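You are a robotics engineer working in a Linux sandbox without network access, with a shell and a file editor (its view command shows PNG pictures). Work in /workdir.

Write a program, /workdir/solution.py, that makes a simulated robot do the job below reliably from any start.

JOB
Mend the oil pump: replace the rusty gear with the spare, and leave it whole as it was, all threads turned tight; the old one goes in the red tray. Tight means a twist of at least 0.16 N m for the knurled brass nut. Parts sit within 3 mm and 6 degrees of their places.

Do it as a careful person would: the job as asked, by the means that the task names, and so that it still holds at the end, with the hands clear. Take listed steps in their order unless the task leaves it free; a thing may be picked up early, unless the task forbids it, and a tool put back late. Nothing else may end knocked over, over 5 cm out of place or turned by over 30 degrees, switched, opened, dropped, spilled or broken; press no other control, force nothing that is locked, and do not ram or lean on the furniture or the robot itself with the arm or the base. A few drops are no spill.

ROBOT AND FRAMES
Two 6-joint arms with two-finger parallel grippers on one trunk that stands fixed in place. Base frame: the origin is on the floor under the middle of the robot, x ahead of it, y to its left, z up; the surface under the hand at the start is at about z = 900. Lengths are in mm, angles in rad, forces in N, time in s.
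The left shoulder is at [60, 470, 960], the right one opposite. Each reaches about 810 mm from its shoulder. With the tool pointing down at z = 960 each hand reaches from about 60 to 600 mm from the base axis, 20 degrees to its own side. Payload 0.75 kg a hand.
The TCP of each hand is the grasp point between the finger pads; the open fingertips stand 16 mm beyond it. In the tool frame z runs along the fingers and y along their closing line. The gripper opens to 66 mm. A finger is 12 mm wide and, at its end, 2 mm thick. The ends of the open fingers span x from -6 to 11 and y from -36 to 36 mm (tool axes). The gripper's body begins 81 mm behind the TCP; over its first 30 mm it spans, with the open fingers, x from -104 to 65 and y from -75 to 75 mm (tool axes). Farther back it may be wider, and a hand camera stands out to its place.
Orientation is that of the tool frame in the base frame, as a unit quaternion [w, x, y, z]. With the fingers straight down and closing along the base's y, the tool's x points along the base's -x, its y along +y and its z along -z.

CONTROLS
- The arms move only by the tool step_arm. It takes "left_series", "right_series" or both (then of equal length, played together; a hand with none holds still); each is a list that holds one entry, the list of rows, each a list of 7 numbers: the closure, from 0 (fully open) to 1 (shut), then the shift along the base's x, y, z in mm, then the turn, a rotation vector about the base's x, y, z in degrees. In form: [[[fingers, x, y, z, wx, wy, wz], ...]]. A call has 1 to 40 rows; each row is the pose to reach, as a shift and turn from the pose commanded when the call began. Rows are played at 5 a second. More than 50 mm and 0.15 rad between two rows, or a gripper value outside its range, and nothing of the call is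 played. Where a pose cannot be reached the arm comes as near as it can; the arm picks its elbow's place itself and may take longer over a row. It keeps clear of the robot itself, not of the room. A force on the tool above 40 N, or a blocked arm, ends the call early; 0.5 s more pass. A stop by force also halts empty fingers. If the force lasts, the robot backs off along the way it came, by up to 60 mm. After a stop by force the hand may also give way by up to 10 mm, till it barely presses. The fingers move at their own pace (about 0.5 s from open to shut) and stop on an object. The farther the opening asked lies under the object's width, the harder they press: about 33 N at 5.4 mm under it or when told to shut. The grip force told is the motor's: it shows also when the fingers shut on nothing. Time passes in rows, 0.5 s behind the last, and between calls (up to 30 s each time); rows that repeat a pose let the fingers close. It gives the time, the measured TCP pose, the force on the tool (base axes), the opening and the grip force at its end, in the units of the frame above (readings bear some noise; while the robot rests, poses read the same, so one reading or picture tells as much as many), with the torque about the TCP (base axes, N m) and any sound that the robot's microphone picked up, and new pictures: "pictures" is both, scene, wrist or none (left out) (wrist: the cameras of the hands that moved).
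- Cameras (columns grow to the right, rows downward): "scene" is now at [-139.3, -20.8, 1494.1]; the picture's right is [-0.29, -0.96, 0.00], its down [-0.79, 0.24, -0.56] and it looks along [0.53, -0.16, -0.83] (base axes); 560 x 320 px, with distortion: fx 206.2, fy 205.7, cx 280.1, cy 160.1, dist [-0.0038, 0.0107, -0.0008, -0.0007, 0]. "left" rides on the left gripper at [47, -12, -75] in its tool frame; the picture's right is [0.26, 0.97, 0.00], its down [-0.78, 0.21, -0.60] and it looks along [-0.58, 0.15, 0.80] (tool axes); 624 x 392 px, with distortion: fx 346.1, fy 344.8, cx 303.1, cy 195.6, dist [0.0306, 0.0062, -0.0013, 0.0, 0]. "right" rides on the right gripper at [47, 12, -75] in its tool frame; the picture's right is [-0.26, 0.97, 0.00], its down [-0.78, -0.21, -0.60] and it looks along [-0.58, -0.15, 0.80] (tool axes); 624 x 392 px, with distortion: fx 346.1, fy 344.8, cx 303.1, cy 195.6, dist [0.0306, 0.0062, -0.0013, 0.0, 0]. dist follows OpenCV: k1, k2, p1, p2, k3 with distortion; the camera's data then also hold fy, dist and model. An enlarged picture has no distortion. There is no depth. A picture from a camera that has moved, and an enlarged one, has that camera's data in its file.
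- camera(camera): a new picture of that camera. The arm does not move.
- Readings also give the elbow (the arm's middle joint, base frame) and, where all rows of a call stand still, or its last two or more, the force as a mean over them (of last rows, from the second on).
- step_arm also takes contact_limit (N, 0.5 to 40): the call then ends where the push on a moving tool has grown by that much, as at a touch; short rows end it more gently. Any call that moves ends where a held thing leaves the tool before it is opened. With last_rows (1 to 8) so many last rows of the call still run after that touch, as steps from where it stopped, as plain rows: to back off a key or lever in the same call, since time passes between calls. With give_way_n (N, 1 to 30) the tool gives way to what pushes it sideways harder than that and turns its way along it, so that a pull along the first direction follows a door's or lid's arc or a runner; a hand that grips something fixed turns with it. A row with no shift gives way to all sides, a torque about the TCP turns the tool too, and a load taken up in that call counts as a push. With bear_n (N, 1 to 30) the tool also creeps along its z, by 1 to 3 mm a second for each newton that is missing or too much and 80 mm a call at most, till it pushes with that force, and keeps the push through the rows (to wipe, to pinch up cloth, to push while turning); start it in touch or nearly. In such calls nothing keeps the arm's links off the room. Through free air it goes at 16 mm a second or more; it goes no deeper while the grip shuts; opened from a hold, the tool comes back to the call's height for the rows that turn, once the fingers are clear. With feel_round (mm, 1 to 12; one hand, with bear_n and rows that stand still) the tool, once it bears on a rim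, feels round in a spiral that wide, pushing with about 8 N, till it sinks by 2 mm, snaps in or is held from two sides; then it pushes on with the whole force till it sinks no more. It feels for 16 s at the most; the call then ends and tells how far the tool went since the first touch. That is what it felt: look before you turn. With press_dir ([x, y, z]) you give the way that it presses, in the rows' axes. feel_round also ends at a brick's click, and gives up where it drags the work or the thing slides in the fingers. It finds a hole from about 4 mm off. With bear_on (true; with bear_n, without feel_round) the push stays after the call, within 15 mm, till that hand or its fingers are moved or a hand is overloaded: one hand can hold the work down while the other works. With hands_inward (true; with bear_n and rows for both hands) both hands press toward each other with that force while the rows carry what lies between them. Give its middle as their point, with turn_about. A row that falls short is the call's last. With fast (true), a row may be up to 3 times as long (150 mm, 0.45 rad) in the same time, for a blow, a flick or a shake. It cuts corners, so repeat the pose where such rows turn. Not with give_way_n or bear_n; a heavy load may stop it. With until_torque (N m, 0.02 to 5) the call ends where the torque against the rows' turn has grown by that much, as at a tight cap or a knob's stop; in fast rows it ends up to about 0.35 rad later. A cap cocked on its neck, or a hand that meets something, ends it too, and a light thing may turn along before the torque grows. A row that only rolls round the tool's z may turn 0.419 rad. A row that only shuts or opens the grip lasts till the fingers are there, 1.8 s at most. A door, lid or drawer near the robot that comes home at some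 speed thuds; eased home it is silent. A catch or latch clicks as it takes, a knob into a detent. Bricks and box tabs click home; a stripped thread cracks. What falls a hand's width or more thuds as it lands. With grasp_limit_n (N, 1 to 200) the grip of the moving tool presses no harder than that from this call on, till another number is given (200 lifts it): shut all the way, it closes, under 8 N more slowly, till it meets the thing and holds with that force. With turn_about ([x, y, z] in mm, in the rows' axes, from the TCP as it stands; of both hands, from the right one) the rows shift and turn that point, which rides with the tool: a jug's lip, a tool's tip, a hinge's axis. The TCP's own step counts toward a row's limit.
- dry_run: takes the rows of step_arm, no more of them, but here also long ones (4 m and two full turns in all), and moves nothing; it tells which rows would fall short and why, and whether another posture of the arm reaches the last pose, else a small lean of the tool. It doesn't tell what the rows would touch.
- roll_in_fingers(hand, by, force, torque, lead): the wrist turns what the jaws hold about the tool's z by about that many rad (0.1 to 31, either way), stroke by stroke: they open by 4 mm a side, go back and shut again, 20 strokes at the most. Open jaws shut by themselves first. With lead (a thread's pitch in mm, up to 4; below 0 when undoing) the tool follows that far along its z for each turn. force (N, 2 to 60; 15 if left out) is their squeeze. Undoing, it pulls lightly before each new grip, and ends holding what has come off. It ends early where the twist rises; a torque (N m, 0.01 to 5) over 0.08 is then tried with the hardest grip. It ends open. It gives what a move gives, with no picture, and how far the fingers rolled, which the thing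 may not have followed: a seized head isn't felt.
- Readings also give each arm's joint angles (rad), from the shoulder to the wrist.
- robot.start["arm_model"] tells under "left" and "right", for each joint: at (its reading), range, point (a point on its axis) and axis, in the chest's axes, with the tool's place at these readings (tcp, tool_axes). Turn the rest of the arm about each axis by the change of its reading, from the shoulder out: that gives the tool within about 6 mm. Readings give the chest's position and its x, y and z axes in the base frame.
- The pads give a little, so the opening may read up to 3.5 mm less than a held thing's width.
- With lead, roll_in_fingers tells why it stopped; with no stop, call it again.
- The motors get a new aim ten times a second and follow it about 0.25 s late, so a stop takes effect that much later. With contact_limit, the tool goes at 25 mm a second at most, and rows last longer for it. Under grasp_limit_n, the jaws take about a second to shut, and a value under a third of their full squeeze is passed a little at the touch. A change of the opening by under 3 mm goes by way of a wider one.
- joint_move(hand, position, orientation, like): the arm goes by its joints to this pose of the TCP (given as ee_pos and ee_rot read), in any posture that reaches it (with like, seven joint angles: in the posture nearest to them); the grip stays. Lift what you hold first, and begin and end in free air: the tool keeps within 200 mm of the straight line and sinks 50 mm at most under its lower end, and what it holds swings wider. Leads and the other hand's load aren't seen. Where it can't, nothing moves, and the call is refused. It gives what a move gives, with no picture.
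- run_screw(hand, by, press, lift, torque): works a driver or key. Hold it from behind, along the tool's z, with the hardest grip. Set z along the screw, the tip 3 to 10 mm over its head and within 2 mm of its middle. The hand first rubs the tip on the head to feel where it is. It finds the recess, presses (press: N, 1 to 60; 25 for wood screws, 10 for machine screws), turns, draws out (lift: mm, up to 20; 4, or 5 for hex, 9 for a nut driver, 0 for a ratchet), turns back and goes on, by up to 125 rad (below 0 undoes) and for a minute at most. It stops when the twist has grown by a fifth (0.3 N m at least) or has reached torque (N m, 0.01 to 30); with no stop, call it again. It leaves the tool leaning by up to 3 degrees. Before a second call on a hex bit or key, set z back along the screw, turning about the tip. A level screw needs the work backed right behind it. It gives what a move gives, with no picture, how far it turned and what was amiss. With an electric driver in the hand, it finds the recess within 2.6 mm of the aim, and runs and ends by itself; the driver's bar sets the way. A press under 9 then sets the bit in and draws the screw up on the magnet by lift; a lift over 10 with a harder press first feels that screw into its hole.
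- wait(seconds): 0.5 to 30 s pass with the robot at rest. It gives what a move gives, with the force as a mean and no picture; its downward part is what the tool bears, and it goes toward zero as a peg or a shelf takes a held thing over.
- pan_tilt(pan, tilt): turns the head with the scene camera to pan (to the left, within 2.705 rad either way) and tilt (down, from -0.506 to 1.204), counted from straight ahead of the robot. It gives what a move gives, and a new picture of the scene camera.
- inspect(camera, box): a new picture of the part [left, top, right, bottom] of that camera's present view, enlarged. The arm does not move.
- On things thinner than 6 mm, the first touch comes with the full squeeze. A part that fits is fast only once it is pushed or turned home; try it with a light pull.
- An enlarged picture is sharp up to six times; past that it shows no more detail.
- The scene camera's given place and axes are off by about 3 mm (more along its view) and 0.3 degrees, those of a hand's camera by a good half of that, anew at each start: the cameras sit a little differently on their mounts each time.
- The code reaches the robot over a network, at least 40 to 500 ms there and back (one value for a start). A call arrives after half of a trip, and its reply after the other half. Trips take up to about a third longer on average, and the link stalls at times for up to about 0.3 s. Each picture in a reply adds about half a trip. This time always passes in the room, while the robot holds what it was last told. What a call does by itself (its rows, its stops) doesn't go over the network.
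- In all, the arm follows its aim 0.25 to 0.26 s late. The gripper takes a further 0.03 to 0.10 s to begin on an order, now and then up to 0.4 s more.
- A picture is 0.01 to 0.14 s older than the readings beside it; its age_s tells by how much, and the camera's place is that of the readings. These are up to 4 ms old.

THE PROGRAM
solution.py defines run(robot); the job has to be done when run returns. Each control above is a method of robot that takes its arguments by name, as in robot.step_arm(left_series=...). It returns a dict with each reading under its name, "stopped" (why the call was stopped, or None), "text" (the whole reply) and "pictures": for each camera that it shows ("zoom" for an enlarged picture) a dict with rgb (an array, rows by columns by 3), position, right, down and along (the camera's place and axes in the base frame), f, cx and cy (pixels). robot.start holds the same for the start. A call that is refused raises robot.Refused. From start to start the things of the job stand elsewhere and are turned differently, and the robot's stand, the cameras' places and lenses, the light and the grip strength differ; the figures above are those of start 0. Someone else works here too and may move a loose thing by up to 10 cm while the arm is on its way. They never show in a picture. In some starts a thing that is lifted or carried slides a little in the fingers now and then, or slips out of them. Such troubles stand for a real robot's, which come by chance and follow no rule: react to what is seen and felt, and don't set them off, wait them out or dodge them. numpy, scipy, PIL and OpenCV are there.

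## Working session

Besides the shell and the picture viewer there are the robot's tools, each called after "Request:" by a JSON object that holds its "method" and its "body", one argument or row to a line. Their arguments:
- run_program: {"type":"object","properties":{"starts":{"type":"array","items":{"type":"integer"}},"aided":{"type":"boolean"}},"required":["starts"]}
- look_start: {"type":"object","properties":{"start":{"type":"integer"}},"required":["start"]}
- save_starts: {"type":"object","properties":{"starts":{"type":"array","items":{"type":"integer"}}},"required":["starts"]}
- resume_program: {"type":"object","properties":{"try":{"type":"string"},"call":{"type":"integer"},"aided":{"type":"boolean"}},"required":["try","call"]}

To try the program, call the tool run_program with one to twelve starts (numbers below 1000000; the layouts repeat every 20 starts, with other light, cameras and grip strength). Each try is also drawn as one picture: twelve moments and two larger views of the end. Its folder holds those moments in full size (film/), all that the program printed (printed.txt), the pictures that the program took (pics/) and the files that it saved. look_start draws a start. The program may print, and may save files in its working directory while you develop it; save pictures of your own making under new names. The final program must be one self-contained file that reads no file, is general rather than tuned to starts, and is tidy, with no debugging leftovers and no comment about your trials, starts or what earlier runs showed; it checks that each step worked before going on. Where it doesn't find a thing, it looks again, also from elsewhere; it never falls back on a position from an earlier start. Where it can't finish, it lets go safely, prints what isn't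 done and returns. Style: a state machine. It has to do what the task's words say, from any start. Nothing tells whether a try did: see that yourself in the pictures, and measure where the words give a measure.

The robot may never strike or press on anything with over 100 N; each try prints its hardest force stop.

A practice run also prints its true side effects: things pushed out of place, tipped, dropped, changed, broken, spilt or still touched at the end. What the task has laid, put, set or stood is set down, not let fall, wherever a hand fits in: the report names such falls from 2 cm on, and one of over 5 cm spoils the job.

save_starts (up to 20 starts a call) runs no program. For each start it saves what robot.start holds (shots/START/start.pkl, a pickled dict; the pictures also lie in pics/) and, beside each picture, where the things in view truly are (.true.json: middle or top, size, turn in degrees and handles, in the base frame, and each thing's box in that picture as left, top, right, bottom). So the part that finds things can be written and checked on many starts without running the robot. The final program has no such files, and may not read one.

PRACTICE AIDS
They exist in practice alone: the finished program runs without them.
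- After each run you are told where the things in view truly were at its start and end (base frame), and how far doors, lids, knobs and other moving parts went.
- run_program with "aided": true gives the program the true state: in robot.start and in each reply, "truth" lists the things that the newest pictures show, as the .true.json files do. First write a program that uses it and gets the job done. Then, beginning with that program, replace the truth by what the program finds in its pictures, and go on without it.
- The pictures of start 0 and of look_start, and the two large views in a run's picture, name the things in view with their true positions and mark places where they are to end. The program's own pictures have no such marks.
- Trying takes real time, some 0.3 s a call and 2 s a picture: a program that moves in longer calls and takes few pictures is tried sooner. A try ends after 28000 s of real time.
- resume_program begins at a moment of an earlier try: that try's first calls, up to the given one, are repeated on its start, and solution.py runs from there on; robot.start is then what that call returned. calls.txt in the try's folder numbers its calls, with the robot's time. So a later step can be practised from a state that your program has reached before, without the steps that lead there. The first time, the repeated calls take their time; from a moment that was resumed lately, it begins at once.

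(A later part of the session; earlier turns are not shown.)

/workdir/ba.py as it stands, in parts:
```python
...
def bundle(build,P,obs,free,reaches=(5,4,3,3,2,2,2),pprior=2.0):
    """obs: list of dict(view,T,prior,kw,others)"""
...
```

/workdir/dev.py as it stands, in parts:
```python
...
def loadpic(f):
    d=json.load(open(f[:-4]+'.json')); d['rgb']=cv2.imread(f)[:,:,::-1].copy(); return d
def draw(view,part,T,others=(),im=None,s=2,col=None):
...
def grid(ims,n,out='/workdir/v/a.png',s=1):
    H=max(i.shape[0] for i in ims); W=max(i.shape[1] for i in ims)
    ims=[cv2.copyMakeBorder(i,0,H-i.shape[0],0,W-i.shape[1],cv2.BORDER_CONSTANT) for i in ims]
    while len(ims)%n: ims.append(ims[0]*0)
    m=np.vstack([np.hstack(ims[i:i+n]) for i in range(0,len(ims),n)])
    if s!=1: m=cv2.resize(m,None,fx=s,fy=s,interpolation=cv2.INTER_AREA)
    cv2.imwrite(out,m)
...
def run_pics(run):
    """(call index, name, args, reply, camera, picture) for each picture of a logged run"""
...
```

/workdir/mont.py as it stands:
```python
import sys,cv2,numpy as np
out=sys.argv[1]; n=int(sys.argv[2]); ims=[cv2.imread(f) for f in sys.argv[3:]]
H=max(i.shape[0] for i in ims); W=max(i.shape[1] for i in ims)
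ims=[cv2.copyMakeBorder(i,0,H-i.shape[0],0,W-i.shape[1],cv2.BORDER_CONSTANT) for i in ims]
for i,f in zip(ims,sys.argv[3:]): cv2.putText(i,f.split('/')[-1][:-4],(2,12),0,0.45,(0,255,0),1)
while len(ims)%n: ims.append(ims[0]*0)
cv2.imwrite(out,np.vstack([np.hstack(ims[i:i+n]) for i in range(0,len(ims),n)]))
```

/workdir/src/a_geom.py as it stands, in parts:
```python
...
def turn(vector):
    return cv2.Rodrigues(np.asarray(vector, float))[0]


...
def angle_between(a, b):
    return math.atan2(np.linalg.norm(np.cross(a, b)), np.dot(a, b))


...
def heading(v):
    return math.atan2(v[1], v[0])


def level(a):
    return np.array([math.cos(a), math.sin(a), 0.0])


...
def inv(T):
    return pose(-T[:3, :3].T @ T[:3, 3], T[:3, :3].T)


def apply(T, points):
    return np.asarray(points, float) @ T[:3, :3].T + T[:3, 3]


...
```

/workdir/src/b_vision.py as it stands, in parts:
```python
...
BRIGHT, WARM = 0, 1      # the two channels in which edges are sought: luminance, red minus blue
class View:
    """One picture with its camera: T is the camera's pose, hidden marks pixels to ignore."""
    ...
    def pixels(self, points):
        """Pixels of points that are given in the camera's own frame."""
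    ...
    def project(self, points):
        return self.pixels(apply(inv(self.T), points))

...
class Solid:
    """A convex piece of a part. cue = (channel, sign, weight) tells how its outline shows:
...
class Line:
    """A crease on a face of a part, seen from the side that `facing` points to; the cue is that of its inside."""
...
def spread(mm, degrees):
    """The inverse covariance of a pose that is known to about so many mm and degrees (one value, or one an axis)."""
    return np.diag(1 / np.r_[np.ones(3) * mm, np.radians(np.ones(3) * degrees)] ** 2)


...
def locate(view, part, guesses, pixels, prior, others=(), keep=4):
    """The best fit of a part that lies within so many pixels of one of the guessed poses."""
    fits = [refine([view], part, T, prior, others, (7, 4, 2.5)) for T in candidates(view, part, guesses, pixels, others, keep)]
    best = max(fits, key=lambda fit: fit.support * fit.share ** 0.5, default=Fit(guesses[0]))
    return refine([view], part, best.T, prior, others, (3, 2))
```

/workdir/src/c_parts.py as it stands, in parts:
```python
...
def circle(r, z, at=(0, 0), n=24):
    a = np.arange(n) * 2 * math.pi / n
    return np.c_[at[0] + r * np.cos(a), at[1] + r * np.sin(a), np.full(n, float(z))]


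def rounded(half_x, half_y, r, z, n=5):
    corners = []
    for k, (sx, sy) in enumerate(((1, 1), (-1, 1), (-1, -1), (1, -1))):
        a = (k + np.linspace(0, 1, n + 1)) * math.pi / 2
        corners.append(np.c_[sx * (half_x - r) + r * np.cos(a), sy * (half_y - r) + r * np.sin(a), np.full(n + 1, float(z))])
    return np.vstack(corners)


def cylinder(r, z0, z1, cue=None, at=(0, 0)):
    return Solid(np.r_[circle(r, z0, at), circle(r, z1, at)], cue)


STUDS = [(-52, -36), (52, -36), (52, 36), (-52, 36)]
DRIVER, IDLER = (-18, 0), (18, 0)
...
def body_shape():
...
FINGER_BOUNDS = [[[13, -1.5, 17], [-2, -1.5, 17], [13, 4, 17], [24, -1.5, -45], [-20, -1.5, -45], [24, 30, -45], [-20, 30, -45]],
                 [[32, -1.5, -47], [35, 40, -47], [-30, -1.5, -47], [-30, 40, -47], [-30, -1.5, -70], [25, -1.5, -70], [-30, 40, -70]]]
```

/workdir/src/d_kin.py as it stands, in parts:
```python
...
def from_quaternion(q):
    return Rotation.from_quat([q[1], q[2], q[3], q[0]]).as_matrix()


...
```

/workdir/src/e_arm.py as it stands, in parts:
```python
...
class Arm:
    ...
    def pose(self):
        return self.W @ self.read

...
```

Request:
{"method": "run_program", "body": {
  "starts": [1,12,19],
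  "aided": true
}}

```text
start 1: the program ran to its end; ended at 14 s after 15 calls; force stops 0; side effects: none; picture: runs/012_start1/film.png
truly, at the start (base frame, mm): oil pump body middle [463.0, -118.0, 932.0], turned -102.0 degrees; splined driving gear middle [467.0, -100.0, 952.0], turned -102.0 degrees; spare middle [434.0, 172.0, 922.0], turned -100.0 degrees; pump cover middle [463.0, -118.0, 957.0], turned -102.0 degrees; knurled brass nut middle [439.0, -60.0, 962.0], turned -102.0 degrees; knurled brass nut middle [509.0, -74.0, 962.0], turned -102.0 degrees; knurled brass nut middle [417.0, -161.0, 962.0], turned -102.0 degrees; knurled brass nut middle [488.0, -176.0, 962.0], turned -102.0 degrees; red tray top [618.0, 168.0, 904.0], turned -73.0 degrees; spare part block middle [422.0, 93.0, 909.0], turned -76.0 degrees; steel tongs middle [466.0, -936.0, 908.0], turned -90.0 degrees; leaflet middle [588.0, -462.0, 1033.0], turned -88.0 degrees; red tray middle [618.0, 168.0, 915.0], turned -73.0 degrees; pliers handle middle [591.0, -62.0, 906.0], turned to -0.0 degrees (shut 0.0, open 14.0)
truly, at the end (base frame, mm): oil pump body middle [463.0, -118.0, 932.0], turned -102.0 degrees; splined driving gear middle [467.0, -100.0, 952.0], turned -102.0 degrees; spare middle [434.0, 172.0, 922.0], turned -100.0 degrees; pump cover middle [463.0, -118.0, 957.0], turned -102.0 degrees; knurled brass nut middle [439.0, -60.0, 962.0], turned -102.0 degrees; knurled brass nut middle [509.0, -74.0, 962.0], turned -102.0 degrees; knurled brass nut middle [417.0, -161.0, 962.0], turned -102.0 degrees; knurled brass nut middle [488.0, -176.0, 962.0], turned -102.0 degrees; red tray top [618.0, 168.0, 904.0], turned -73.0 degrees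; red tray middle [618.0, 168.0, 915.0], turned -73.0 degrees; spare part block middle [422.0, 93.0, 909.0], turned -76.0 degrees; soak pan middle [665.0, 385.0, 925.0], turned -90.0 degrees; pliers handle middle [591.0, -62.0, 906.0], turned to -0.0 degrees (shut 0.0, open 14.0); circlip pliers middle [621.0, -81.0, 905.0], turned -90.0 degrees; hosed input shaft middle [882.0, 168.0, 1130.0], turned to -0.0 degrees (shut 0.0, open 360.0); pump housing middle [818.0, -3.0, 918.0], turned -90.0 degrees
truly, parts that move: pliers handle turns from 0 (shut) to 14 (open) degrees: -0 at the start, -0 to -0 on the way, -0 at the end; hosed input shaft turns from 0 (shut) to 360 (open) degrees: -0 at the start, -0 to -0 on the way, -0 at the end
left 0.0 [ 3.  -1.9 -4.4]
left 0.0 [ 0.4  0.2 -6.5]
25.0 [ 2.61 -3.17 -4.9 ]

start 12: the program ran to its end; ended at 15 s after 16 calls; force stops 0; side effects: none; picture: runs/012_start12/film.png
truly, at the start (base frame, mm): oil pump body middle [376.0, -130.0, 932.0], turned -83.0 degrees; splined driving gear middle [374.0, -112.0, 952.0], turned -83.0 degrees; spare middle [511.0, -37.0, 924.0], turned 48.0 degrees; pump cover middle [376.0, -130.0, 957.0], turned -83.0 degrees; knurled brass nut middle [334.0, -83.0, 962.0], turned -83.0 degrees; knurled brass nut middle [406.0, -74.0, 962.0], turned -83.0 degrees; knurled brass nut middle [346.0, -186.0, 962.0], turned -83.0 degrees; knurled brass nut middle [418.0, -178.0, 962.0], turned -83.0 degrees; red tray top [552.0, 113.0, 904.0], turned -89.0 degrees; spare part block middle [373.0, 129.0, 909.0], turned -75.0 degrees; pliers handle middle [541.0, -62.0, 906.0], turned to -0.0 degrees (shut 0.0, open 14.0); red tray middle [552.0, 113.0, 915.0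], turned -89.0 degrees; circlip pliers middle [571.0, -81.0, 905.0], turned -90.0 degrees; neutral switch middle [639.0, -146.0, 910.0], turned -135.0 degrees; breather middle [642.0, -167.0, 907.0], turned 37.0 degrees; washer middle [640.0, -188.0, 901.0], turned -90.0 degrees
truly, at the end (base frame, mm): oil pump body middle [376.0, -130.0, 932.0], turned -83.0 degrees; splined driving gear middle [374.0, -112.0, 952.0], turned -83.0 degrees; spare middle [511.0, -37.0, 924.0], turned 48.0 degrees; pump cover middle [376.0, -130.0, 957.0], turned -83.0 degrees; knurled brass nut middle [334.0, -83.0, 962.0], turned -83.0 degrees; knurled brass nut middle [406.0, -74.0, 962.0], turned -83.0 degrees; knurled brass nut middle [346.0, -186.0, 962.0], turned -83.0 degrees; knurled brass nut middle [418.0, -178.0, 962.0], turned -83.0 degrees; red tray top [552.0, 113.0, 904.0], turned -89.0 degrees; red tray middle [552.0, 113.0, 915.0], turned -89.0 degrees; spare part block middle [373.0, 129.0, 909.0], turned -75.0 degrees; pliers handle middle [541.0, -62.0, 906.0], turned to -0.0 degrees (shut 0.0, open 14.0); circlip pliers middle [571.0, -81.0, 905.0], turned -90.0 degrees; pump drive gear middle [661.0, -96.0, 907.0], turned -96.0 degrees; pump ring gear middle [666.0, -96.0, 907.0], turned -95.0 degrees; pump housing middle [768.0, -3.0, 918.0], turned -90.0 degrees
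truly, parts that move: pliers handle turns from 0 (shut) to 14 (open) degrees: -0 at the start, -0 to -0 on the way, -0 at the end; gauge lifter slides from 0 (shut) to 20 (open) mm: -0 at the start, -0 to -0 on the way, -0 at the end
right 29.999999999999996 [ 3.6  1.2 -5.1]
right 25.0 [1.2 0.9 1. ]
20.0 [ 3.61 -0.75 -5.7 ]

start 19: the program ran to its end; ended at 20 s after 15 calls; force stops 0; side effects: none; picture: runs/012_start19/film.png
truly, at the start (base frame, mm): oil pump body middle [445.0, -127.0, 932.0], turned -81.0 degrees; splined driving gear middle [442.0, -109.0, 952.0], turned -81.0 degrees; spare middle [368.0, 40.0, 922.0], turned 129.0 degrees; pump cover middle [445.0, -127.0, 957.0], turned -81.0 degrees; knurled brass nut middle [400.0, -81.0, 962.0], turned -81.0 degrees; knurled brass nut middle [471.0, -70.0, 962.0], turned -81.0 degrees; knurled brass nut middle [418.0, -184.0, 962.0], turned -81.0 degrees; knurled brass nut middle [489.0, -172.0, 962.0], turned -81.0 degrees; red tray top [625.0, 149.0, 904.0], turned -111.0 degrees; spare part block middle [438.0, 84.0, 909.0], turned -84.0 degrees; pliers handle middle [591.0, -63.0, 906.0], turned to -0.0 degrees (shut 0.0, open 14.0); steel tongs middle [465.0, -936.0, 908.0], turned -90.0 degrees; red tray middle [625.0, 149.0, 915.0], turned -111.0 degrees; circlip pliers middle [621.0, -81.0, 905.0], turned -90.0 degrees; leaflet middle [593.0, -459.0, 1033.0], turned -91.0 degrees
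truly, at the end (base frame, mm): oil pump body middle [445.0, -127.0, 932.0], turned -81.0 degrees; splined driving gear middle [442.0, -109.0, 952.0], turned -81.0 degrees; spare middle [368.0, 40.0, 922.0], turned 129.0 degrees; pump cover middle [445.0, -127.0, 957.0], turned -81.0 degrees; knurled brass nut middle [400.0, -81.0, 962.0], turned -81.0 degrees; knurled brass nut middle [471.0, -70.0, 962.0], turned -81.0 degrees; knurled brass nut middle [418.0, -184.0, 962.0], turned -81.0 degrees; knurled brass nut middle [489.0, -172.0, 962.0], turned -81.0 degrees; red tray top [625.0, 149.0, 904.0], turned -111.0 degrees; red tray middle [625.0, 149.0, 915.0], turned -111.0 degrees; spare part block middle [438.0, 84.0, 909.0], turned -84.0 degrees; soak pan middle [665.0, 385.0, 925.0], turned -90.0 degrees; pliers handle middle [591.0, -63.0, 906.0], turned to -0.0 degrees (shut 0.0, open 14.0); circlip pliers middle [621.0, -81.0, 905.0], turned -90.0 degrees; pump housing middle [818.0, -3.0, 918.0], turned -90.0 degrees; hosed input shaft middle [882.0, 168.0, 1130.0], turned to -0.0 degrees (shut 0.0, open 360.0)
truly, parts that move: pliers handle turns from 0 (shut) to 14 (open) degrees: -0 at the start, -0 to -0 on the way, -0 at the end; hosed input shaft turns from 0 (shut) to 360 (open) degrees: -0 at the start, -0 to -0 on the way, -0 at the end
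left 10.0 [ 3.  -1.1 -5.4]
left 0.0 [ 1.   0.4 -1.8]
29.999999999999996 [-1.69 -1.02 10.3 ]
```

```bash
cd /workdir && cat ba.py crop.py; F=""; for s in 1 12 19; do R=$(ls -d runs/012_start$s); F="$F $R/pics/008_zoom.png $(ls $R/pics/01*_left.png $R/pics/01*_right.png 2>/dev/null| sort | head -2)"; done; python3 mont.py v/a.png 3 $F
```

```text
from dev import *
for _c in (Solid,Line):
    def _w(c):
        o=c.__init__
        def i(s,points,*a,**k):
            o(s,points,*a,**k); s.pts=np.asarray(points,float)
        c.__init__=i
    _w(_c)
def bundle(build,P,obs,free,reaches=(5,4,3,3,2,2,2),pprior=2.0):
    """obs: list of dict(view,T,prior,kw,others)"""
    P=dict(P); P0=dict(P)
    for reach in reaches:
        cache={}
        def models(kw):
            key=repr(kw)
            if key not in cache: cache[key]=(build(P,**kw),[build({**P,n:P[n]+.01},**kw) for n in free])
            return cache[key]
        n=len(free); H=np.eye(n)/pprior**2; g=-np.array([P[k]-P0[k] for k in free])/pprior**2; sh=[]
        for o in obs:
            M,Ms=models(o.get('kw',{})); v=o['view']; ot=o.get('others',())
            fit=refine([v],M,o['T'],o.get('prior',spread(15,5)),ot,reaches=(reach,),centre=o.get('centre')); o['T']=T=fit.T; o['fit']=fit; sh.append(fit.share)
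            e=Edges(v,M,T,ot)
            if len(e.points)<10: continue
            normal,target,w,_=e.seek(T,reach); miss=((target-e.image(T)[0])*normal).sum(1); J=e.jacobian(T,normal)
            w=w/(1+(miss/(reach/2.5))**2); D=np.zeros((len(w),n)); eye=inv(inv(v.T)@T)[:3,3]
            for k in np.unique(e.piece).astype(int):
                m=e.piece==k; E=M[k].outline(eye); a=E[:,0]; b=E[:,1]-a; p=e.points[m]
                t=np.clip(((p[:,None]-a)*b).sum(2)/np.maximum((b*b).sum(1),1e-12),0,1); s=np.linalg.norm(a+t[...,None]*b-p[:,None],axis=2).argmin(1); t=t[np.arange(len(s)),s][:,None]
                ia,ib=[np.linalg.norm(E[s,j][:,None]-M[k].pts,axis=2).argmin(1) for j in (0,1)]
                for j,N in enumerate(Ms):
                    d=(N[k].pts-M[k].pts)/.01
                    D[m,j]=(((d[ia]*(1-t)+d[ib]*t)@T[:3,:3].T)*J[m,:3]).sum(1)
            A=J.T@(J*w[:,None])+o.get('prior',spread(15,5))*4; B=J.T@(D*w[:,None]); Ai=np.linalg.inv(A)
            H+=D.T@(D*w[:,None])-B.T@Ai@B; g+=D.T@(miss*w)-B.T@Ai@(J.T@(miss*w))
        d=np.linalg.solve(H,g)
        for k,x in zip(free,d): P[k]+=x
        print(reach,'share',np.mean(sh).round(3),'step',abs(d).max().round(2))
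    sd=np.sqrt(np.diag(np.linalg.inv(H)))
    print(' '.join(f'{k}={P[k]:.2f}({s:.2f})' for k,s in zip(free,sd)))
    return P
import sys,cv2,numpy as np
# crop.py out cols  file:x0,y0,x1,y1,scale[,gamma] ...
out=sys.argv[1]; n=int(sys.argv[2]); ims=[]
for a in sys.argv[3:]:
    f,b=a.split(':'); b=[float(x) for x in b.split(',')]; x0,y0,x1,y1=map(int,b[:4]); s=b[4]
    im=cv2.imread(f)[y0:y1,x0:x1]
    if len(b)>5: im=(255*(im/255.)**b[5]).astype(np.uint8)
    im=cv2.resize(im,None,fx=s,fy=s,interpolation=cv2.INTER_CUBIC)
    st=50 if s<2.5 else 20
    for x in range((x0+st-1)//st*st,x1,st):
        X=int((x-x0+.5)*s); cv2.line(im,(X,0),(X,6),(0,255,0),1); cv2.putText(im,str(x),(X-10,17),0,.35,(0,255,0),1)
        for y in range((y0+st-1)//st*st,y1,st): cv2.circle(im,(X,int((y-y0+.5)*s)),1,(0,255,0),-1)
    for y in range((y0+st-1)//st*st,y1,st):
        Y=int((y-y0+.5)*s); cv2.putText(im,str(y),(0,Y+4),0,.35,(0,255,0),1)
    ims.append(im)
H=max(i.shape[0] for i in ims); W=max(i.shape[1] for i in ims)
ims=[cv2.copyMakeBorder(i,0,H-i.shape[0],0,W-i.shape[1],cv2.BORDER_CONSTANT) for i in ims]
while len(ims)%n: ims.append(ims[0]*0)
cv2.imwrite(out,np.vstack([np.hstack(ims[i:i+n]) for i in range(0,len(ims),n)]))
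```

View /workdir/v/a.png

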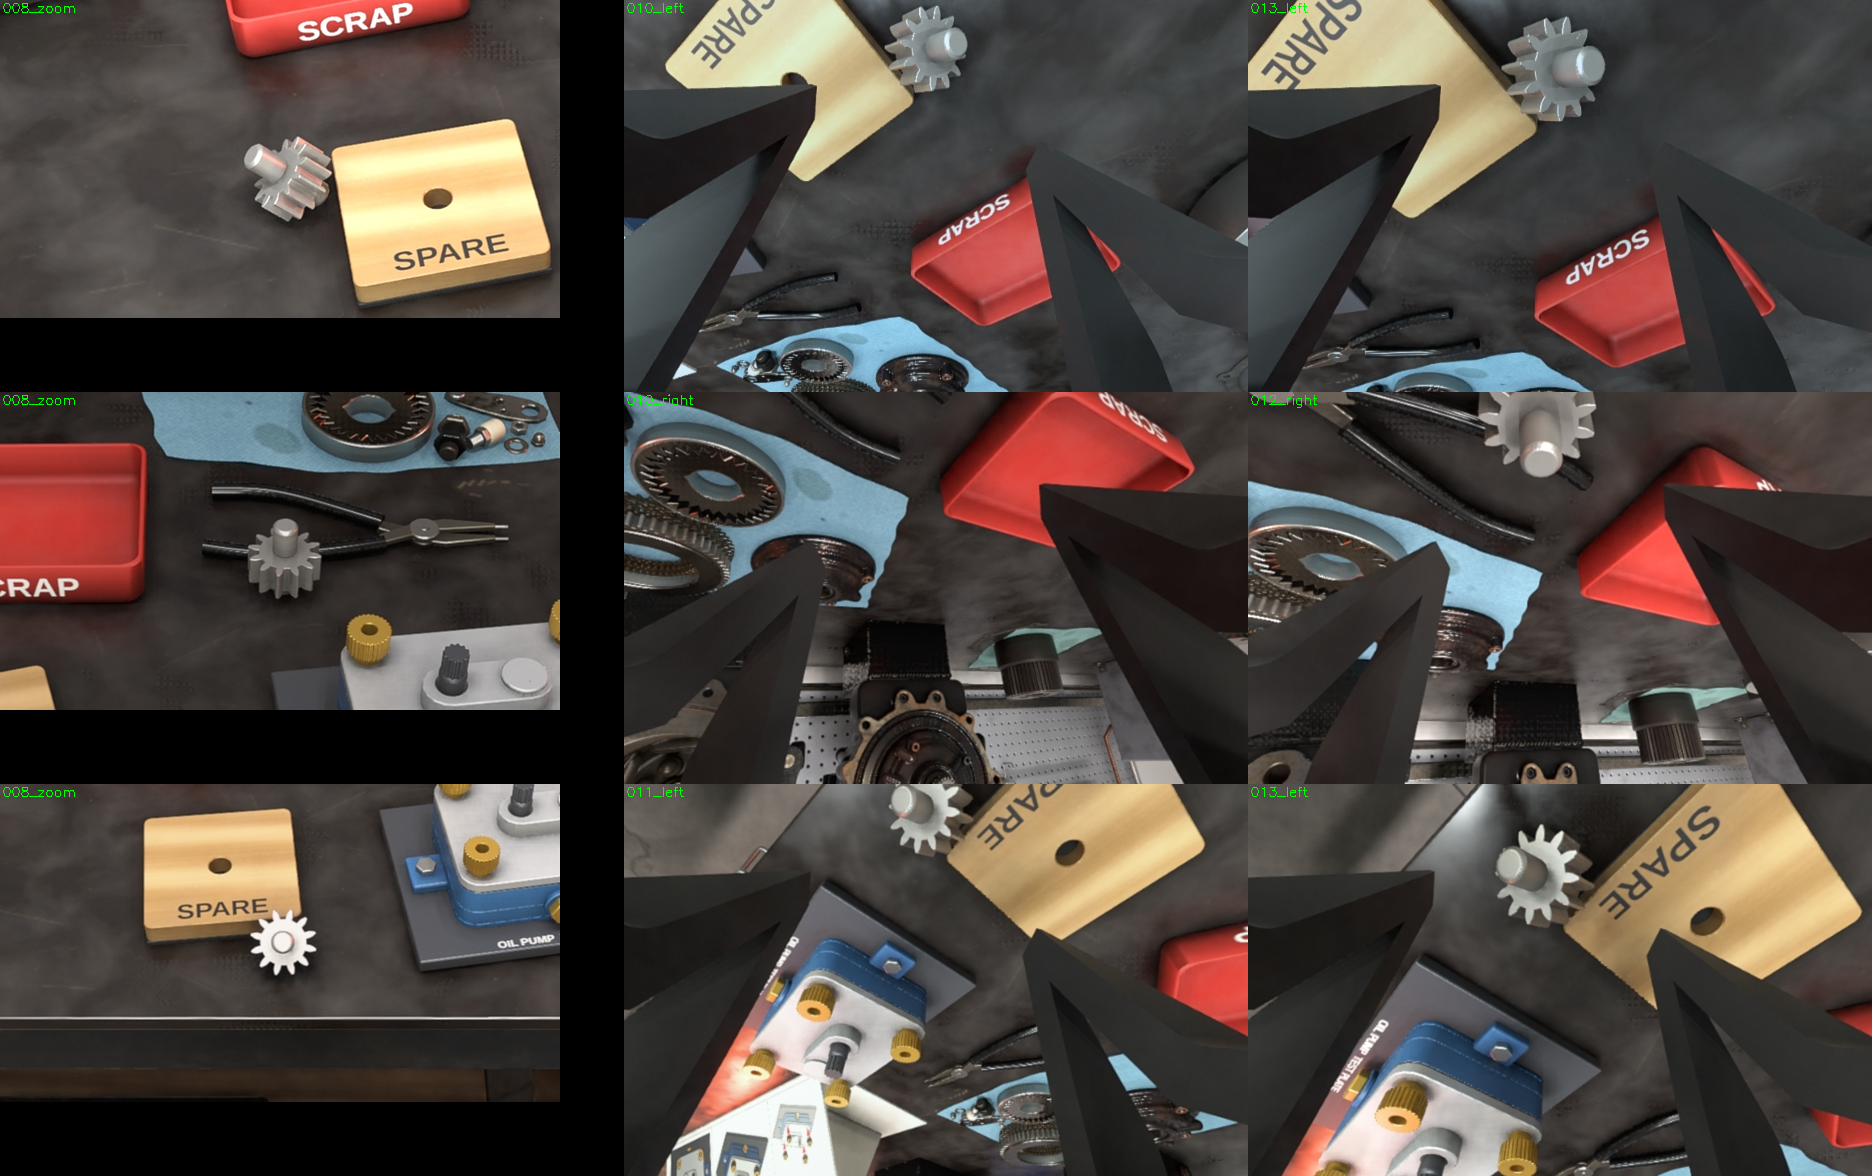

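```bash
cd /workdir && cat > g1.py <<'E'
from ba import *
def gear(P,ch=BRIGHT,at=(0,0),z=0,phase=0,stub=True):
    out=[]; prof=np.array([[P['rr']-1,-P['wr']],[P['rr'],-P['wr']],[18,-P['wm']],[P['rt'],-P['wt']],[P['rt'],P['wt']],[18,P['wm']],[P['rr'],P['wr']],[P['rr']-1,P['wr']]])
    for k in range(12):
        R=turn(Z*(phase+k*math.pi/6)); f=lambda h,p=prof:np.c_[p,np.full(len(p),h+z)]@R.T+[*at,0]
        out+=[Solid(np.r_[f(P['z0'],prof[1:-1]),f(P['z1'],prof[1:-1])],(ch,1,.5)),Line(f(P['z1'])[1:-1],(ch,1,1),closed=False)]
    out+=[cylinder(P['rr']+.2,z+P['z0'],z+P['z1'],None,at),cylinder(P['rs'],z+1,z+P['z0'],(ch,1,.5),at)]
    if stub: out+=[Solid(np.r_[circle(P['rs'],z+P['z1'],at),circle(P['rs'],z+48-P['c'],at),circle(P['rs']-P['c2'],z+48,at)],(BRIGHT,0,1)),Line(circle(P['rs']-P['c2'],z+48,at),(BRIGHT,0,.5))]
    return out
P=dict(rr=14.3,wr=2.4,wm=2.0,rt=20.5,wt=.8,z0=10,z1=28,rs=7,c=1.5,c2=1.5)
if __name__=='__main__':
    obs=[]; M=gear(P)
    for run,c,tilts in (('011_start4',[332,94],[0]),('011_start5',[471,51],[0]),('012_start12',[511,-37],[0]),('012_start1',[434,172],[40]),('012_start19',[368,40],[40])):
        for f in sorted(glob.glob(f'runs/{run}/pics/*.png'))[8:11]:
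            v=View(loadpic(f)); G=[]
            for b in (np.arange(12)*math.pi/6 if tilts[0] else [0]):
                for ph in (0,10,20):
                    R=turn(level(b)*np.radians(tilts[0]))@turn(Z*np.radians(ph)); G.append(pose(np.r_[c,924-tilts[0]/20]-R@(Z*24),R))
            fit=locate(v,M,G,30,spread(10,5),keep=6); print(f,round(fit.support),round(fit.share,2),apply(fit.T,Z*24),np.degrees(angle_between(fit.T[:3,2],Z)).round(1),np.degrees(heading(fit.T[:3,2])).round())
            if fit.support>40: obs.append(dict(view=v,T=fit.T,prior=spread(6,4)))
    P=bundle(gear,P,obs,['rr','wr','wm','wt','z0','z1','rs','c','c2'],reaches=(3,2,2,2))
    ims=[]
    for o in obs:
        im=draw(o['view'],gear(P),o['T'],s=3); u=(o['view'].project(apply(o['T'],Z*24))*3).astype(int); im=cv2.copyMakeBorder(im,200,200,200,200,0); ims.append(im[u[1]+20:u[1]+380,u[0]+20:u[0]+380])
    grid(ims[:10],5)
E
time python3 g1.py
```

```text
runs/011_start4/pics/008_zoom.png 150 0.76 [333.21  89.61 921.16] 0.8 -143.0
runs/011_start4/pics/011_left.png 148 0.79 [333.2   96.07 925.46] 1.8 -152.0
runs/011_start4/pics/013_left.png 178 0.76 [332.73  95.07 925.09] 1.9 -145.0
runs/011_start5/pics/008_zoom.png 122 0.77 [475.15  51.41 921.03] 1.0 173.0
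runs/011_start5/pics/010_left.png 44 0.87 [467.09  48.68 928.08] 1.4 85.0
runs/011_start5/pics/012_left.png 155 0.72 [468.05  49.34 927.59] 2.3 72.0
runs/012_start12/pics/008_zoom.png 120 0.72 [514.44 -38.02 917.89] 1.1 157.0
runs/012_start12/pics/010_right.png 0 0.0 [511. -37. 924.] 0.0 0.0
runs/012_start12/pics/012_right.png 124 0.72 [511.31 -34.17 926.27] 3.1 -109.0
runs/012_start1/pics/008_zoom.png 111 0.63 [426.87 169.72 920.18] 39.5 101.0
runs/012_start1/pics/010_left.png 134 0.74 [432.05 175.27 921.6 ] 39.0 98.0
runs/012_start1/pics/013_left.png 150 0.7 [433.42 175.2  921.48] 38.9 99.0
runs/012_start19/pics/008_zoom.png 127 0.92 [367.24  40.59 925.74] 40.5 -177.0
runs/012_start19/pics/011_left.png 105 0.73 [369.14  30.73 920.32] 41.2 -179.0
runs/012_start19/pics/013_left.png 156 0.74 [368.01  32.16 920.42] 41.4 -177.0
3 share 0.754 step 1.15
2 share 0.776 step 0.14
2 share 0.777 step 0.11
2 share 0.774 step 0.08
rr=14.79(0.11) wr=2.23(0.04) wm=1.91(0.03) wt=0.71(0.05) z0=11.38(0.18) z1=28.41(0.11) rs=6.90(0.04) c=1.89(0.16) c2=1.48(0.07)
real	0m8.727s
user	0m8.478s
sys	0m0.398s
```

View /workdir/v/a.png

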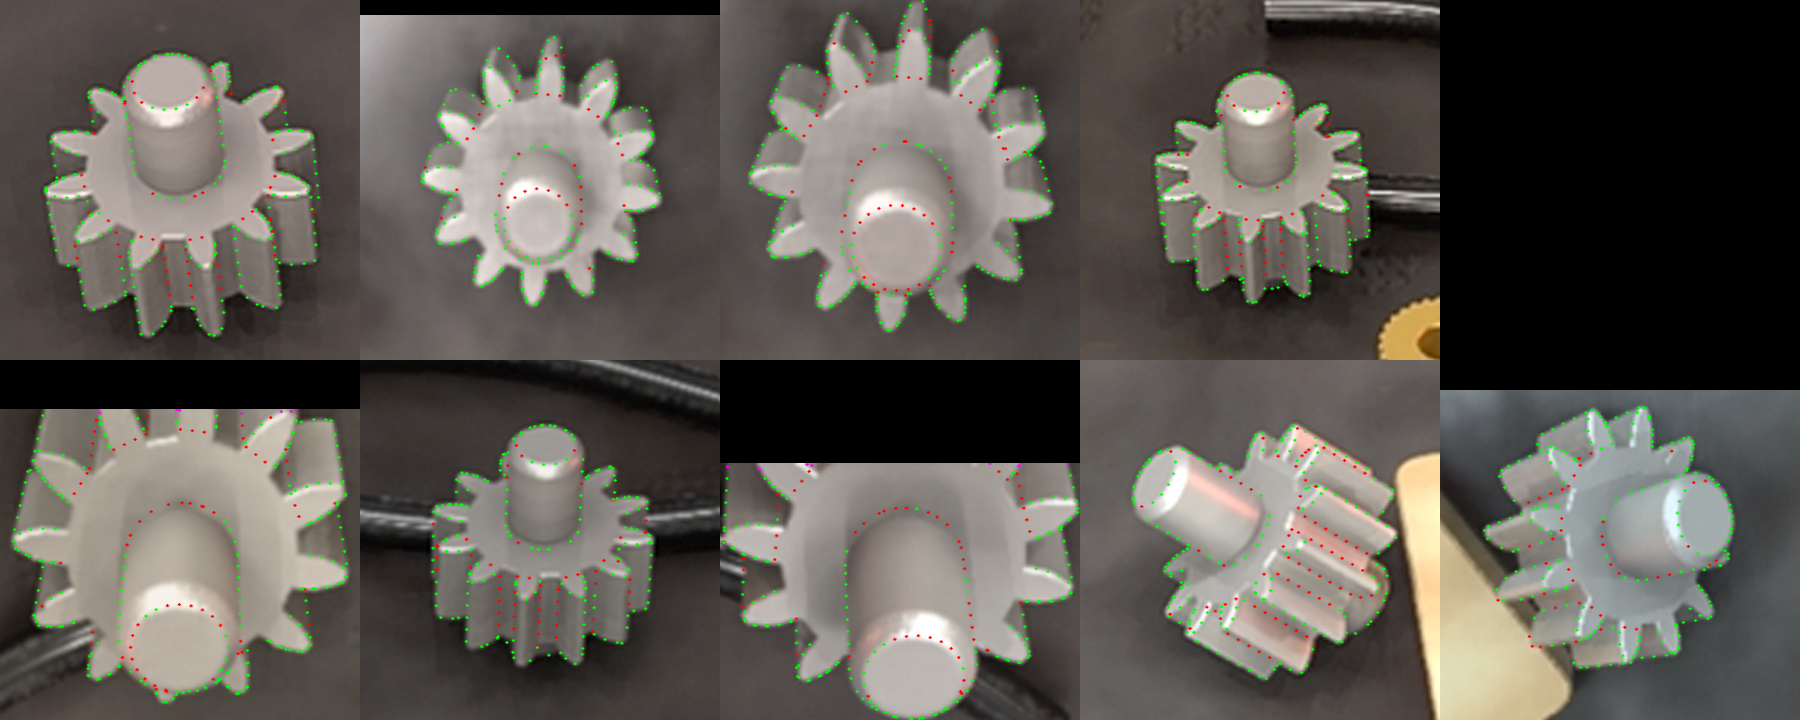

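```bash
cd /workdir && cat > g2.py <<'E'
from g1 import *
G=dict(rr=14.7,wr=2.25,wm=1.9,wt=.7,z0=10.5,z1=28.4,rs=6.9,c=1.8,c2=1.5)
def openp(P):
    s=body_shape(); s[2]=Solid(np.r_[rounded(64.75,48.65,12.2,10.9),rounded(64.75,48.65,12.2,P['f']-.5)],(WARM,-1,.5)); s[2].blocks=False
    s[3]=Solid(np.r_[circle(P['dr'],P['f'],DRIVER),circle(P['dr'],P['dt'],DRIVER)],(BRIGHT,0,.5))
    s+=[Line(rounded(P['hx'],P['hy'],P['hr'],P['f']),(BRIGHT,0,1))]
    a0=math.acos(18/21.3)
    for sg in (1,-1):
        a=np.linspace(-math.pi+a0,math.pi-a0,30); s.append(Line(np.c_[sg*(18+P['pr']*np.cos(a)),P['pr']*np.sin(a),np.full(30,P['f'])],(BRIGHT,-1,1),closed=False,inside=(sg*18,0,46)))
    for st in STUDS: s.append(Solid(np.r_[circle(P['sr'],P['f'],st),circle(P['sr'],P['st']-1,st),circle(P['sr']-1,P['st'],st)],(BRIGHT,0,1)))
    g=gear(G,WARM,IDLER,P['gz'],np.radians(P['p1'])); s+=[x for x in g if isinstance(x,Line)]+[g[-2]]
    g=gear(G,BRIGHT,DRIVER,P['gz'],np.radians(P['p0']),False); s+=[x for x in g if isinstance(x,Line)]
    return s
Q=dict(f=46,dr=7,dt=87,hx=65,hy=49,hr=13,pr=21.3,sr=4,st=64,gz=17,p1=16,p0=-1)
if __name__=='__main__':
    obs=[]; T0=pose([362,-137,900],turn(Z*np.radians(-112)))
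    for f in ('287_zoom','290_right','292_right','294_right','296_right'):
        v=View(loadpic(f'runs/010_start3/pics/{f}.png'))
        if 'right' in f:
            m=np.zeros(v.hidden.shape,np.uint8); st=pickle.load(open('shots/3/start.pkl','rb')); mount=inv(pose(st['right_ee_pos'],from_quaternion(st['right_ee_rot'])))@View(st['pictures']['right']).T
            for sg in (1,-1):
                for pts in FINGER_BOUNDS: cv2.fillConvexPoly(m,cv2.convexHull(v.pixels(apply(inv(mount),(np.array(pts)+[0,33,0])*[1,sg,1])).astype(np.int32)),1)
            v.hidden=m>0
        fit=locate(v,openp(Q),[T0],30,spread(10,3)); print(f,round(fit.support),round(fit.share,2),fit.T[:3,3]); obs.append(dict(view=v,T=fit.T))
    Q=bundle(openp,Q,obs,list(Q),reaches=(4,3,2,2,2))
    grid([draw(o['view'],openp(Q),o['T'],s=1.5) for o in obs[:4]],2)
E
time python3 g2.py
```

```text
Traceback (most recent call last):
  File "/workdir/g2.py", line 24, in <module>
    fit=locate(v,openp(Q),[T0],30,spread(10,3)); print(f,round(fit.support),round(fit.share,2),fit.T[:3,3]); obs.append(dict(view=v,T=fit.T))
                 ~~~~~^^^
  File "/workdir/g2.py", line 11, in openp
    g=gear(G,WARM,IDLER,P['gz'],np.radians(P['p1'])); s+=[x for x in g if isinstance(x,Line)]+[g[-2]]
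  File "/workdir/g1.py", line 3, in gear
    out=[]; prof=np.array([[P['rr']-1,-P['wr']],[P['rr'],-P['wr']],[18,-P['wm']],[P['rt'],-P['wt']],[P['rt'],P['wt']],[18,P['wm']],[P['rr'],P['wr']],[P['rr']-1,P['wr']]])
                                                                                  ~^^^^^^
KeyError: 'rt'

real	0m0.576s
user	0m0.699s
sys	0m0.048s
```

View /workdir/v/a.png

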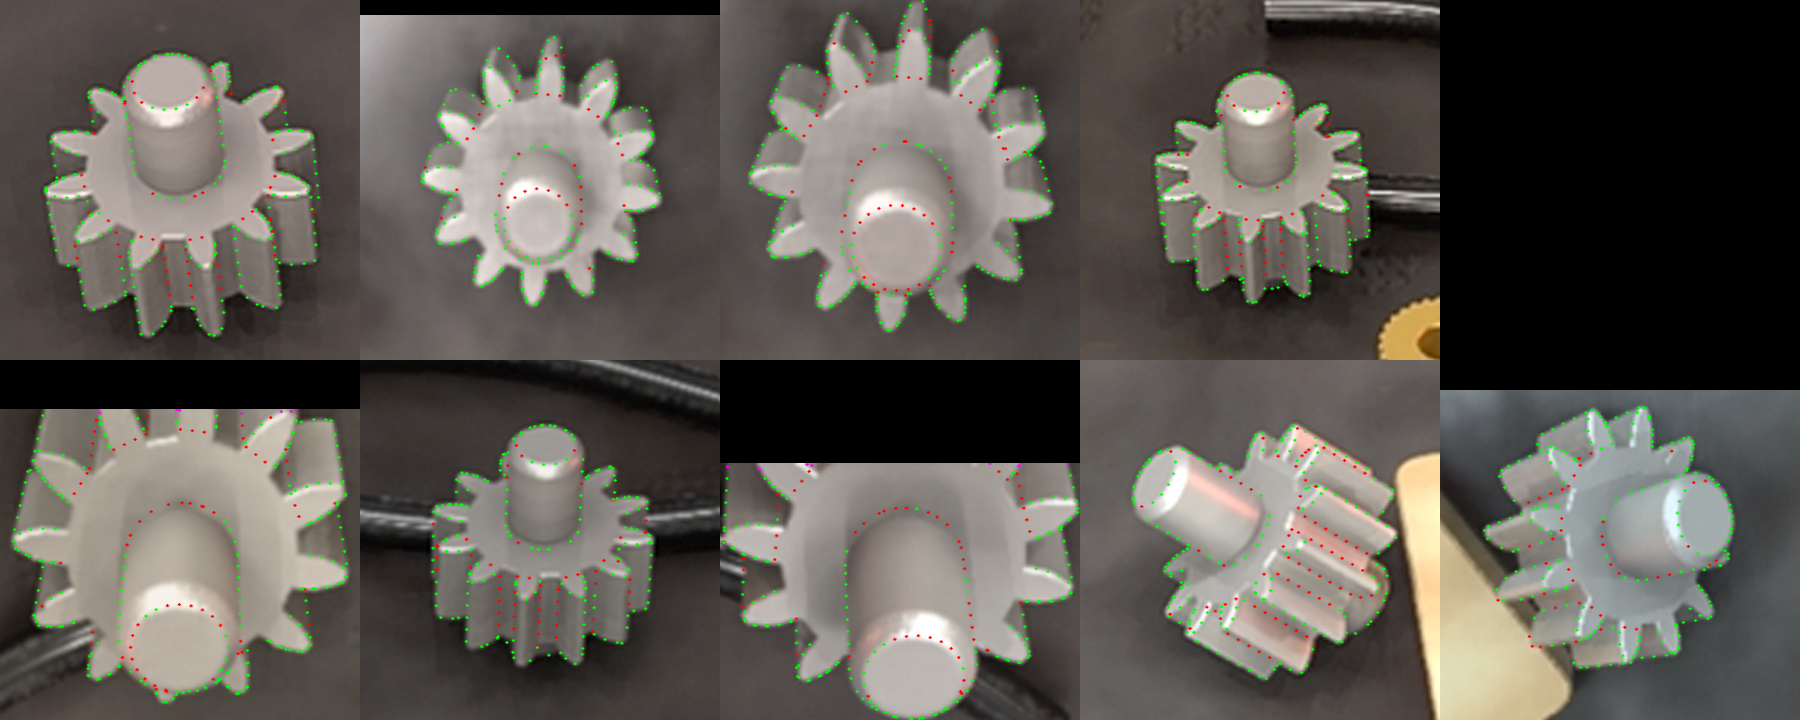

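```bash
cd /workdir && sed -i 's/^G=dict(rr=14.7,/G=dict(rt=20.5,rr=14.7,/' g2.py && time python3 g2.py
```

```text
287_zoom 488 0.62 [ 361.67 -136.19  900.69]
290_right 430 0.59 [ 365.01 -137.73  901.01]
292_right 436 0.59 [ 364.15 -137.58  901.16]
294_right 444 0.57 [ 367.57 -134.64  901.  ]
296_right 385 0.57 [ 364.35 -131.9   900.88]
4 share 0.581 step 0.65
3 share 0.615 step 0.15
2 share 0.618 step 0.12
2 share 0.619 step 0.06
2 share 0.619 step 0.02
f=45.43(0.09) dr=6.75(0.06) dt=86.43(0.29) hx=64.99(0.06) hy=48.97(0.04) hr=12.96(0.28) pr=21.61(0.02) sr=3.78(0.04) st=63.36(0.14) gz=16.23(0.10) p1=15.76(0.09) p0=-0.86(0.11)
real	0m6.166s
user	0m6.139s
sys	0m0.192s
```

View /workdir/v/a.png

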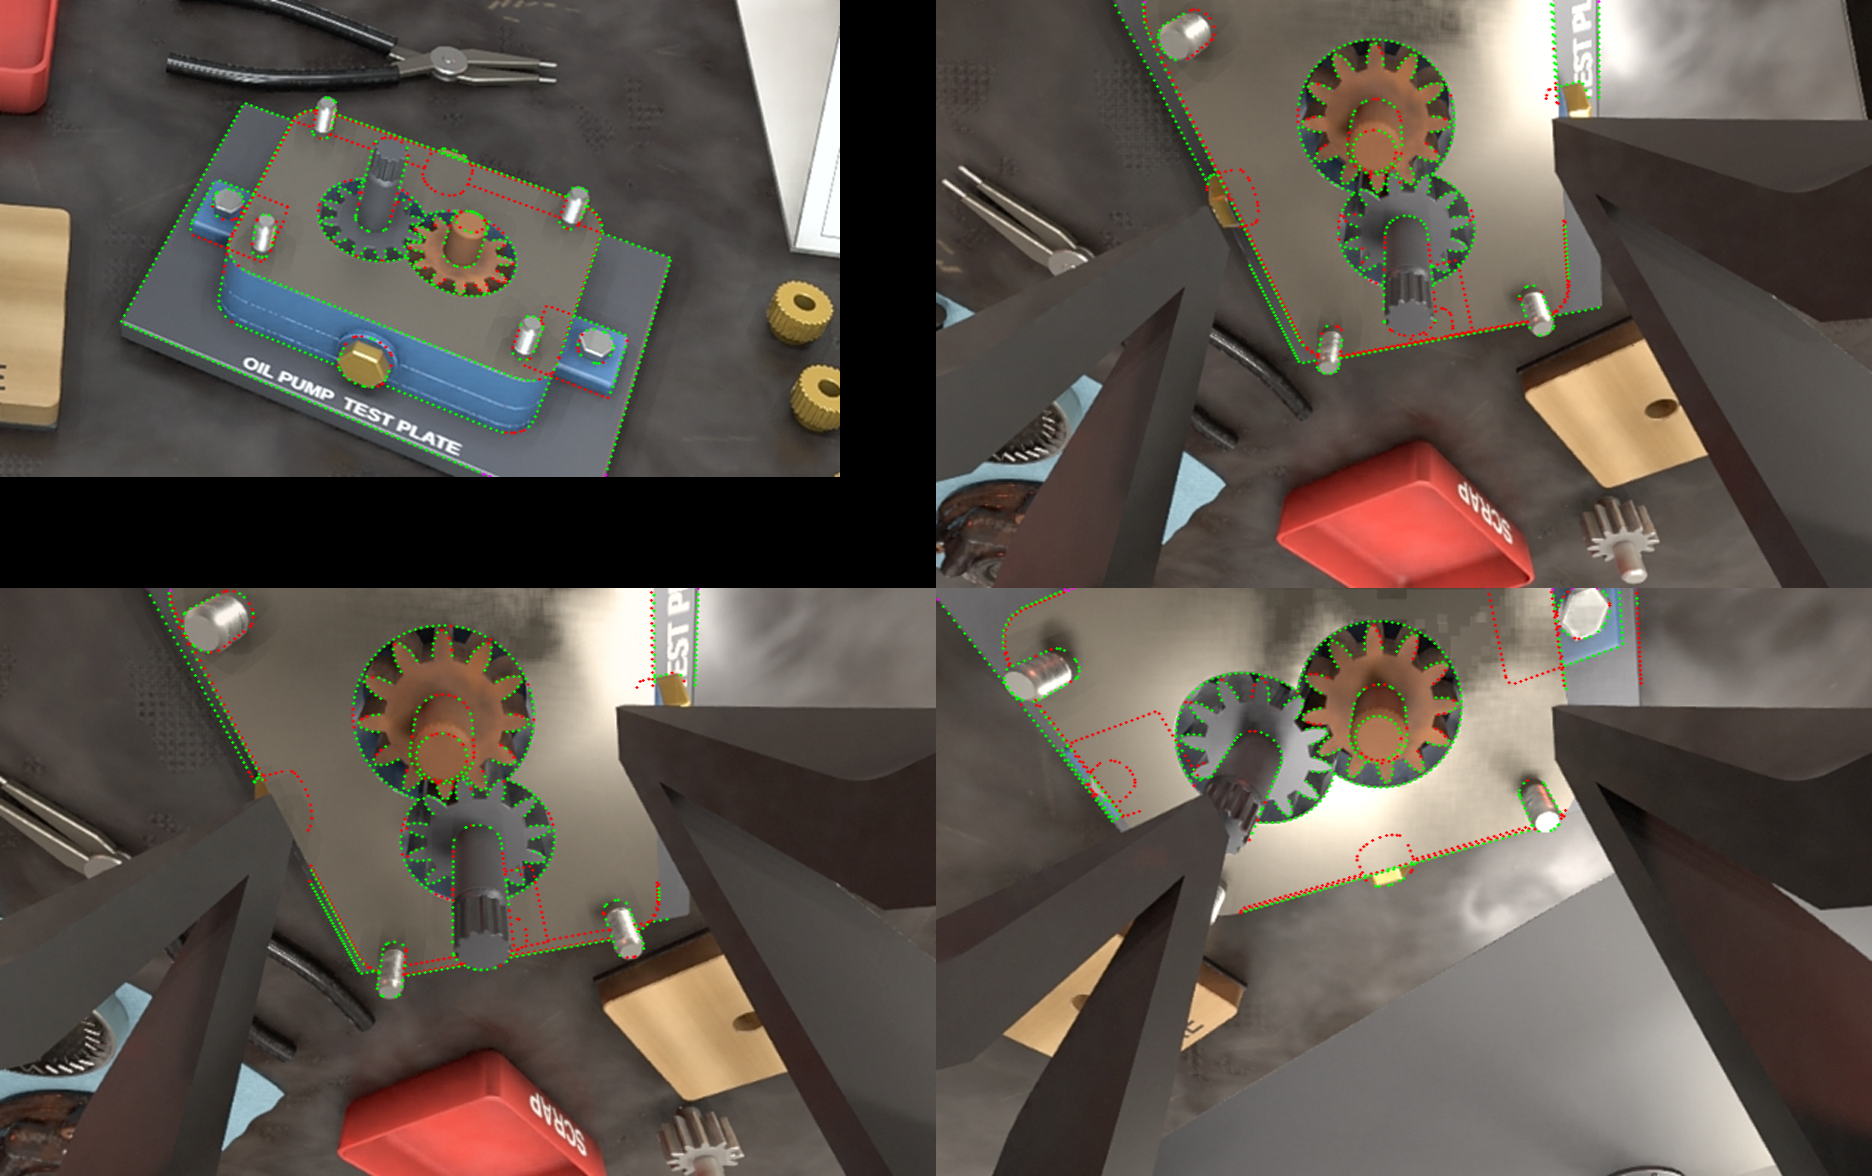

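```bash
cd /workdir && cat > g3.py <<'E'
from dev import *
ims=[]
for run,n in (('010_start3',None),('009_start3',None),('009_start7',None)):
    L,P=run_pics('runs/'+run)
    for i,nm,k,last,cam,f in P:
        if cam=='zoom' and k.get('camera')=='scene' and len(ims)<0: pass
fs=sorted(glob.glob('runs/010_start3/film/*')); print(fs)
for s in (3,5,10):
    st=pickle.load(open(f'shots/{s}/start.pkl','rb')); v=View(st['pictures']['scene']); S=4
    im=cv2.resize((255*(v.rgb[:,:,::-1]/255.)**.6).astype(np.uint8),None,fx=S,fy=S,interpolation=cv2.INTER_CUBIC)
    T=pose(st['right_ee_pos'],from_quaternion(st['right_ee_rot']))
    for z in (-81,-111):
        uv=(v.project(apply(T,[[65,75,z],[65,-75,z],[-104,-75,z],[-104,75,z]]))+.5)*S; cv2.polylines(im,[uv.astype(np.int32)],True,(0,255,0),1)
    u=((v.project(apply(T,[0,0,-90])))*S).astype(int); im=cv2.copyMakeBorder(im,400,400,400,400,0); ims.append(im[u[1]+150:u[1]+650,u[0]+100:u[0]+700])
grid(ims,3)
E
python3 g3.py; python3 - <<'E'
import cv2,glob,numpy as np
a=cv2.imread('/workdir/v/a.png'); fs=sorted(glob.glob('/workdir/runs/010_start3/film/*'))
b=[cv2.imread(f) for f in fs[2:5]]; print(b[0].shape)
b=np.hstack([cv2.resize(x,(600,int(600*x.shape[0]/x.shape[1]))) for x in b]); cv2.imwrite('/workdir/v/a.png',np.vstack([a,b]))
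E
```

```text
['runs/010_start3/film/00_0s.png', 'runs/010_start3/film/01_25s.png', 'runs/010_start3/film/02_47s.png', 'runs/010_start3/film/03_63s.png', 'runs/010_start3/film/04_97s.png', 'runs/010_start3/film/05_132s.png', 'runs/010_start3/film/06_167s.png', 'runs/010_start3/film/07_219s.png', 'runs/010_start3/film/08_277s.png', 'runs/010_start3/film/09_328s.png', 'runs/010_start3/film/10_410s.png', 'runs/010_start3/film/11_504s.png']
(400, 640, 3)
```

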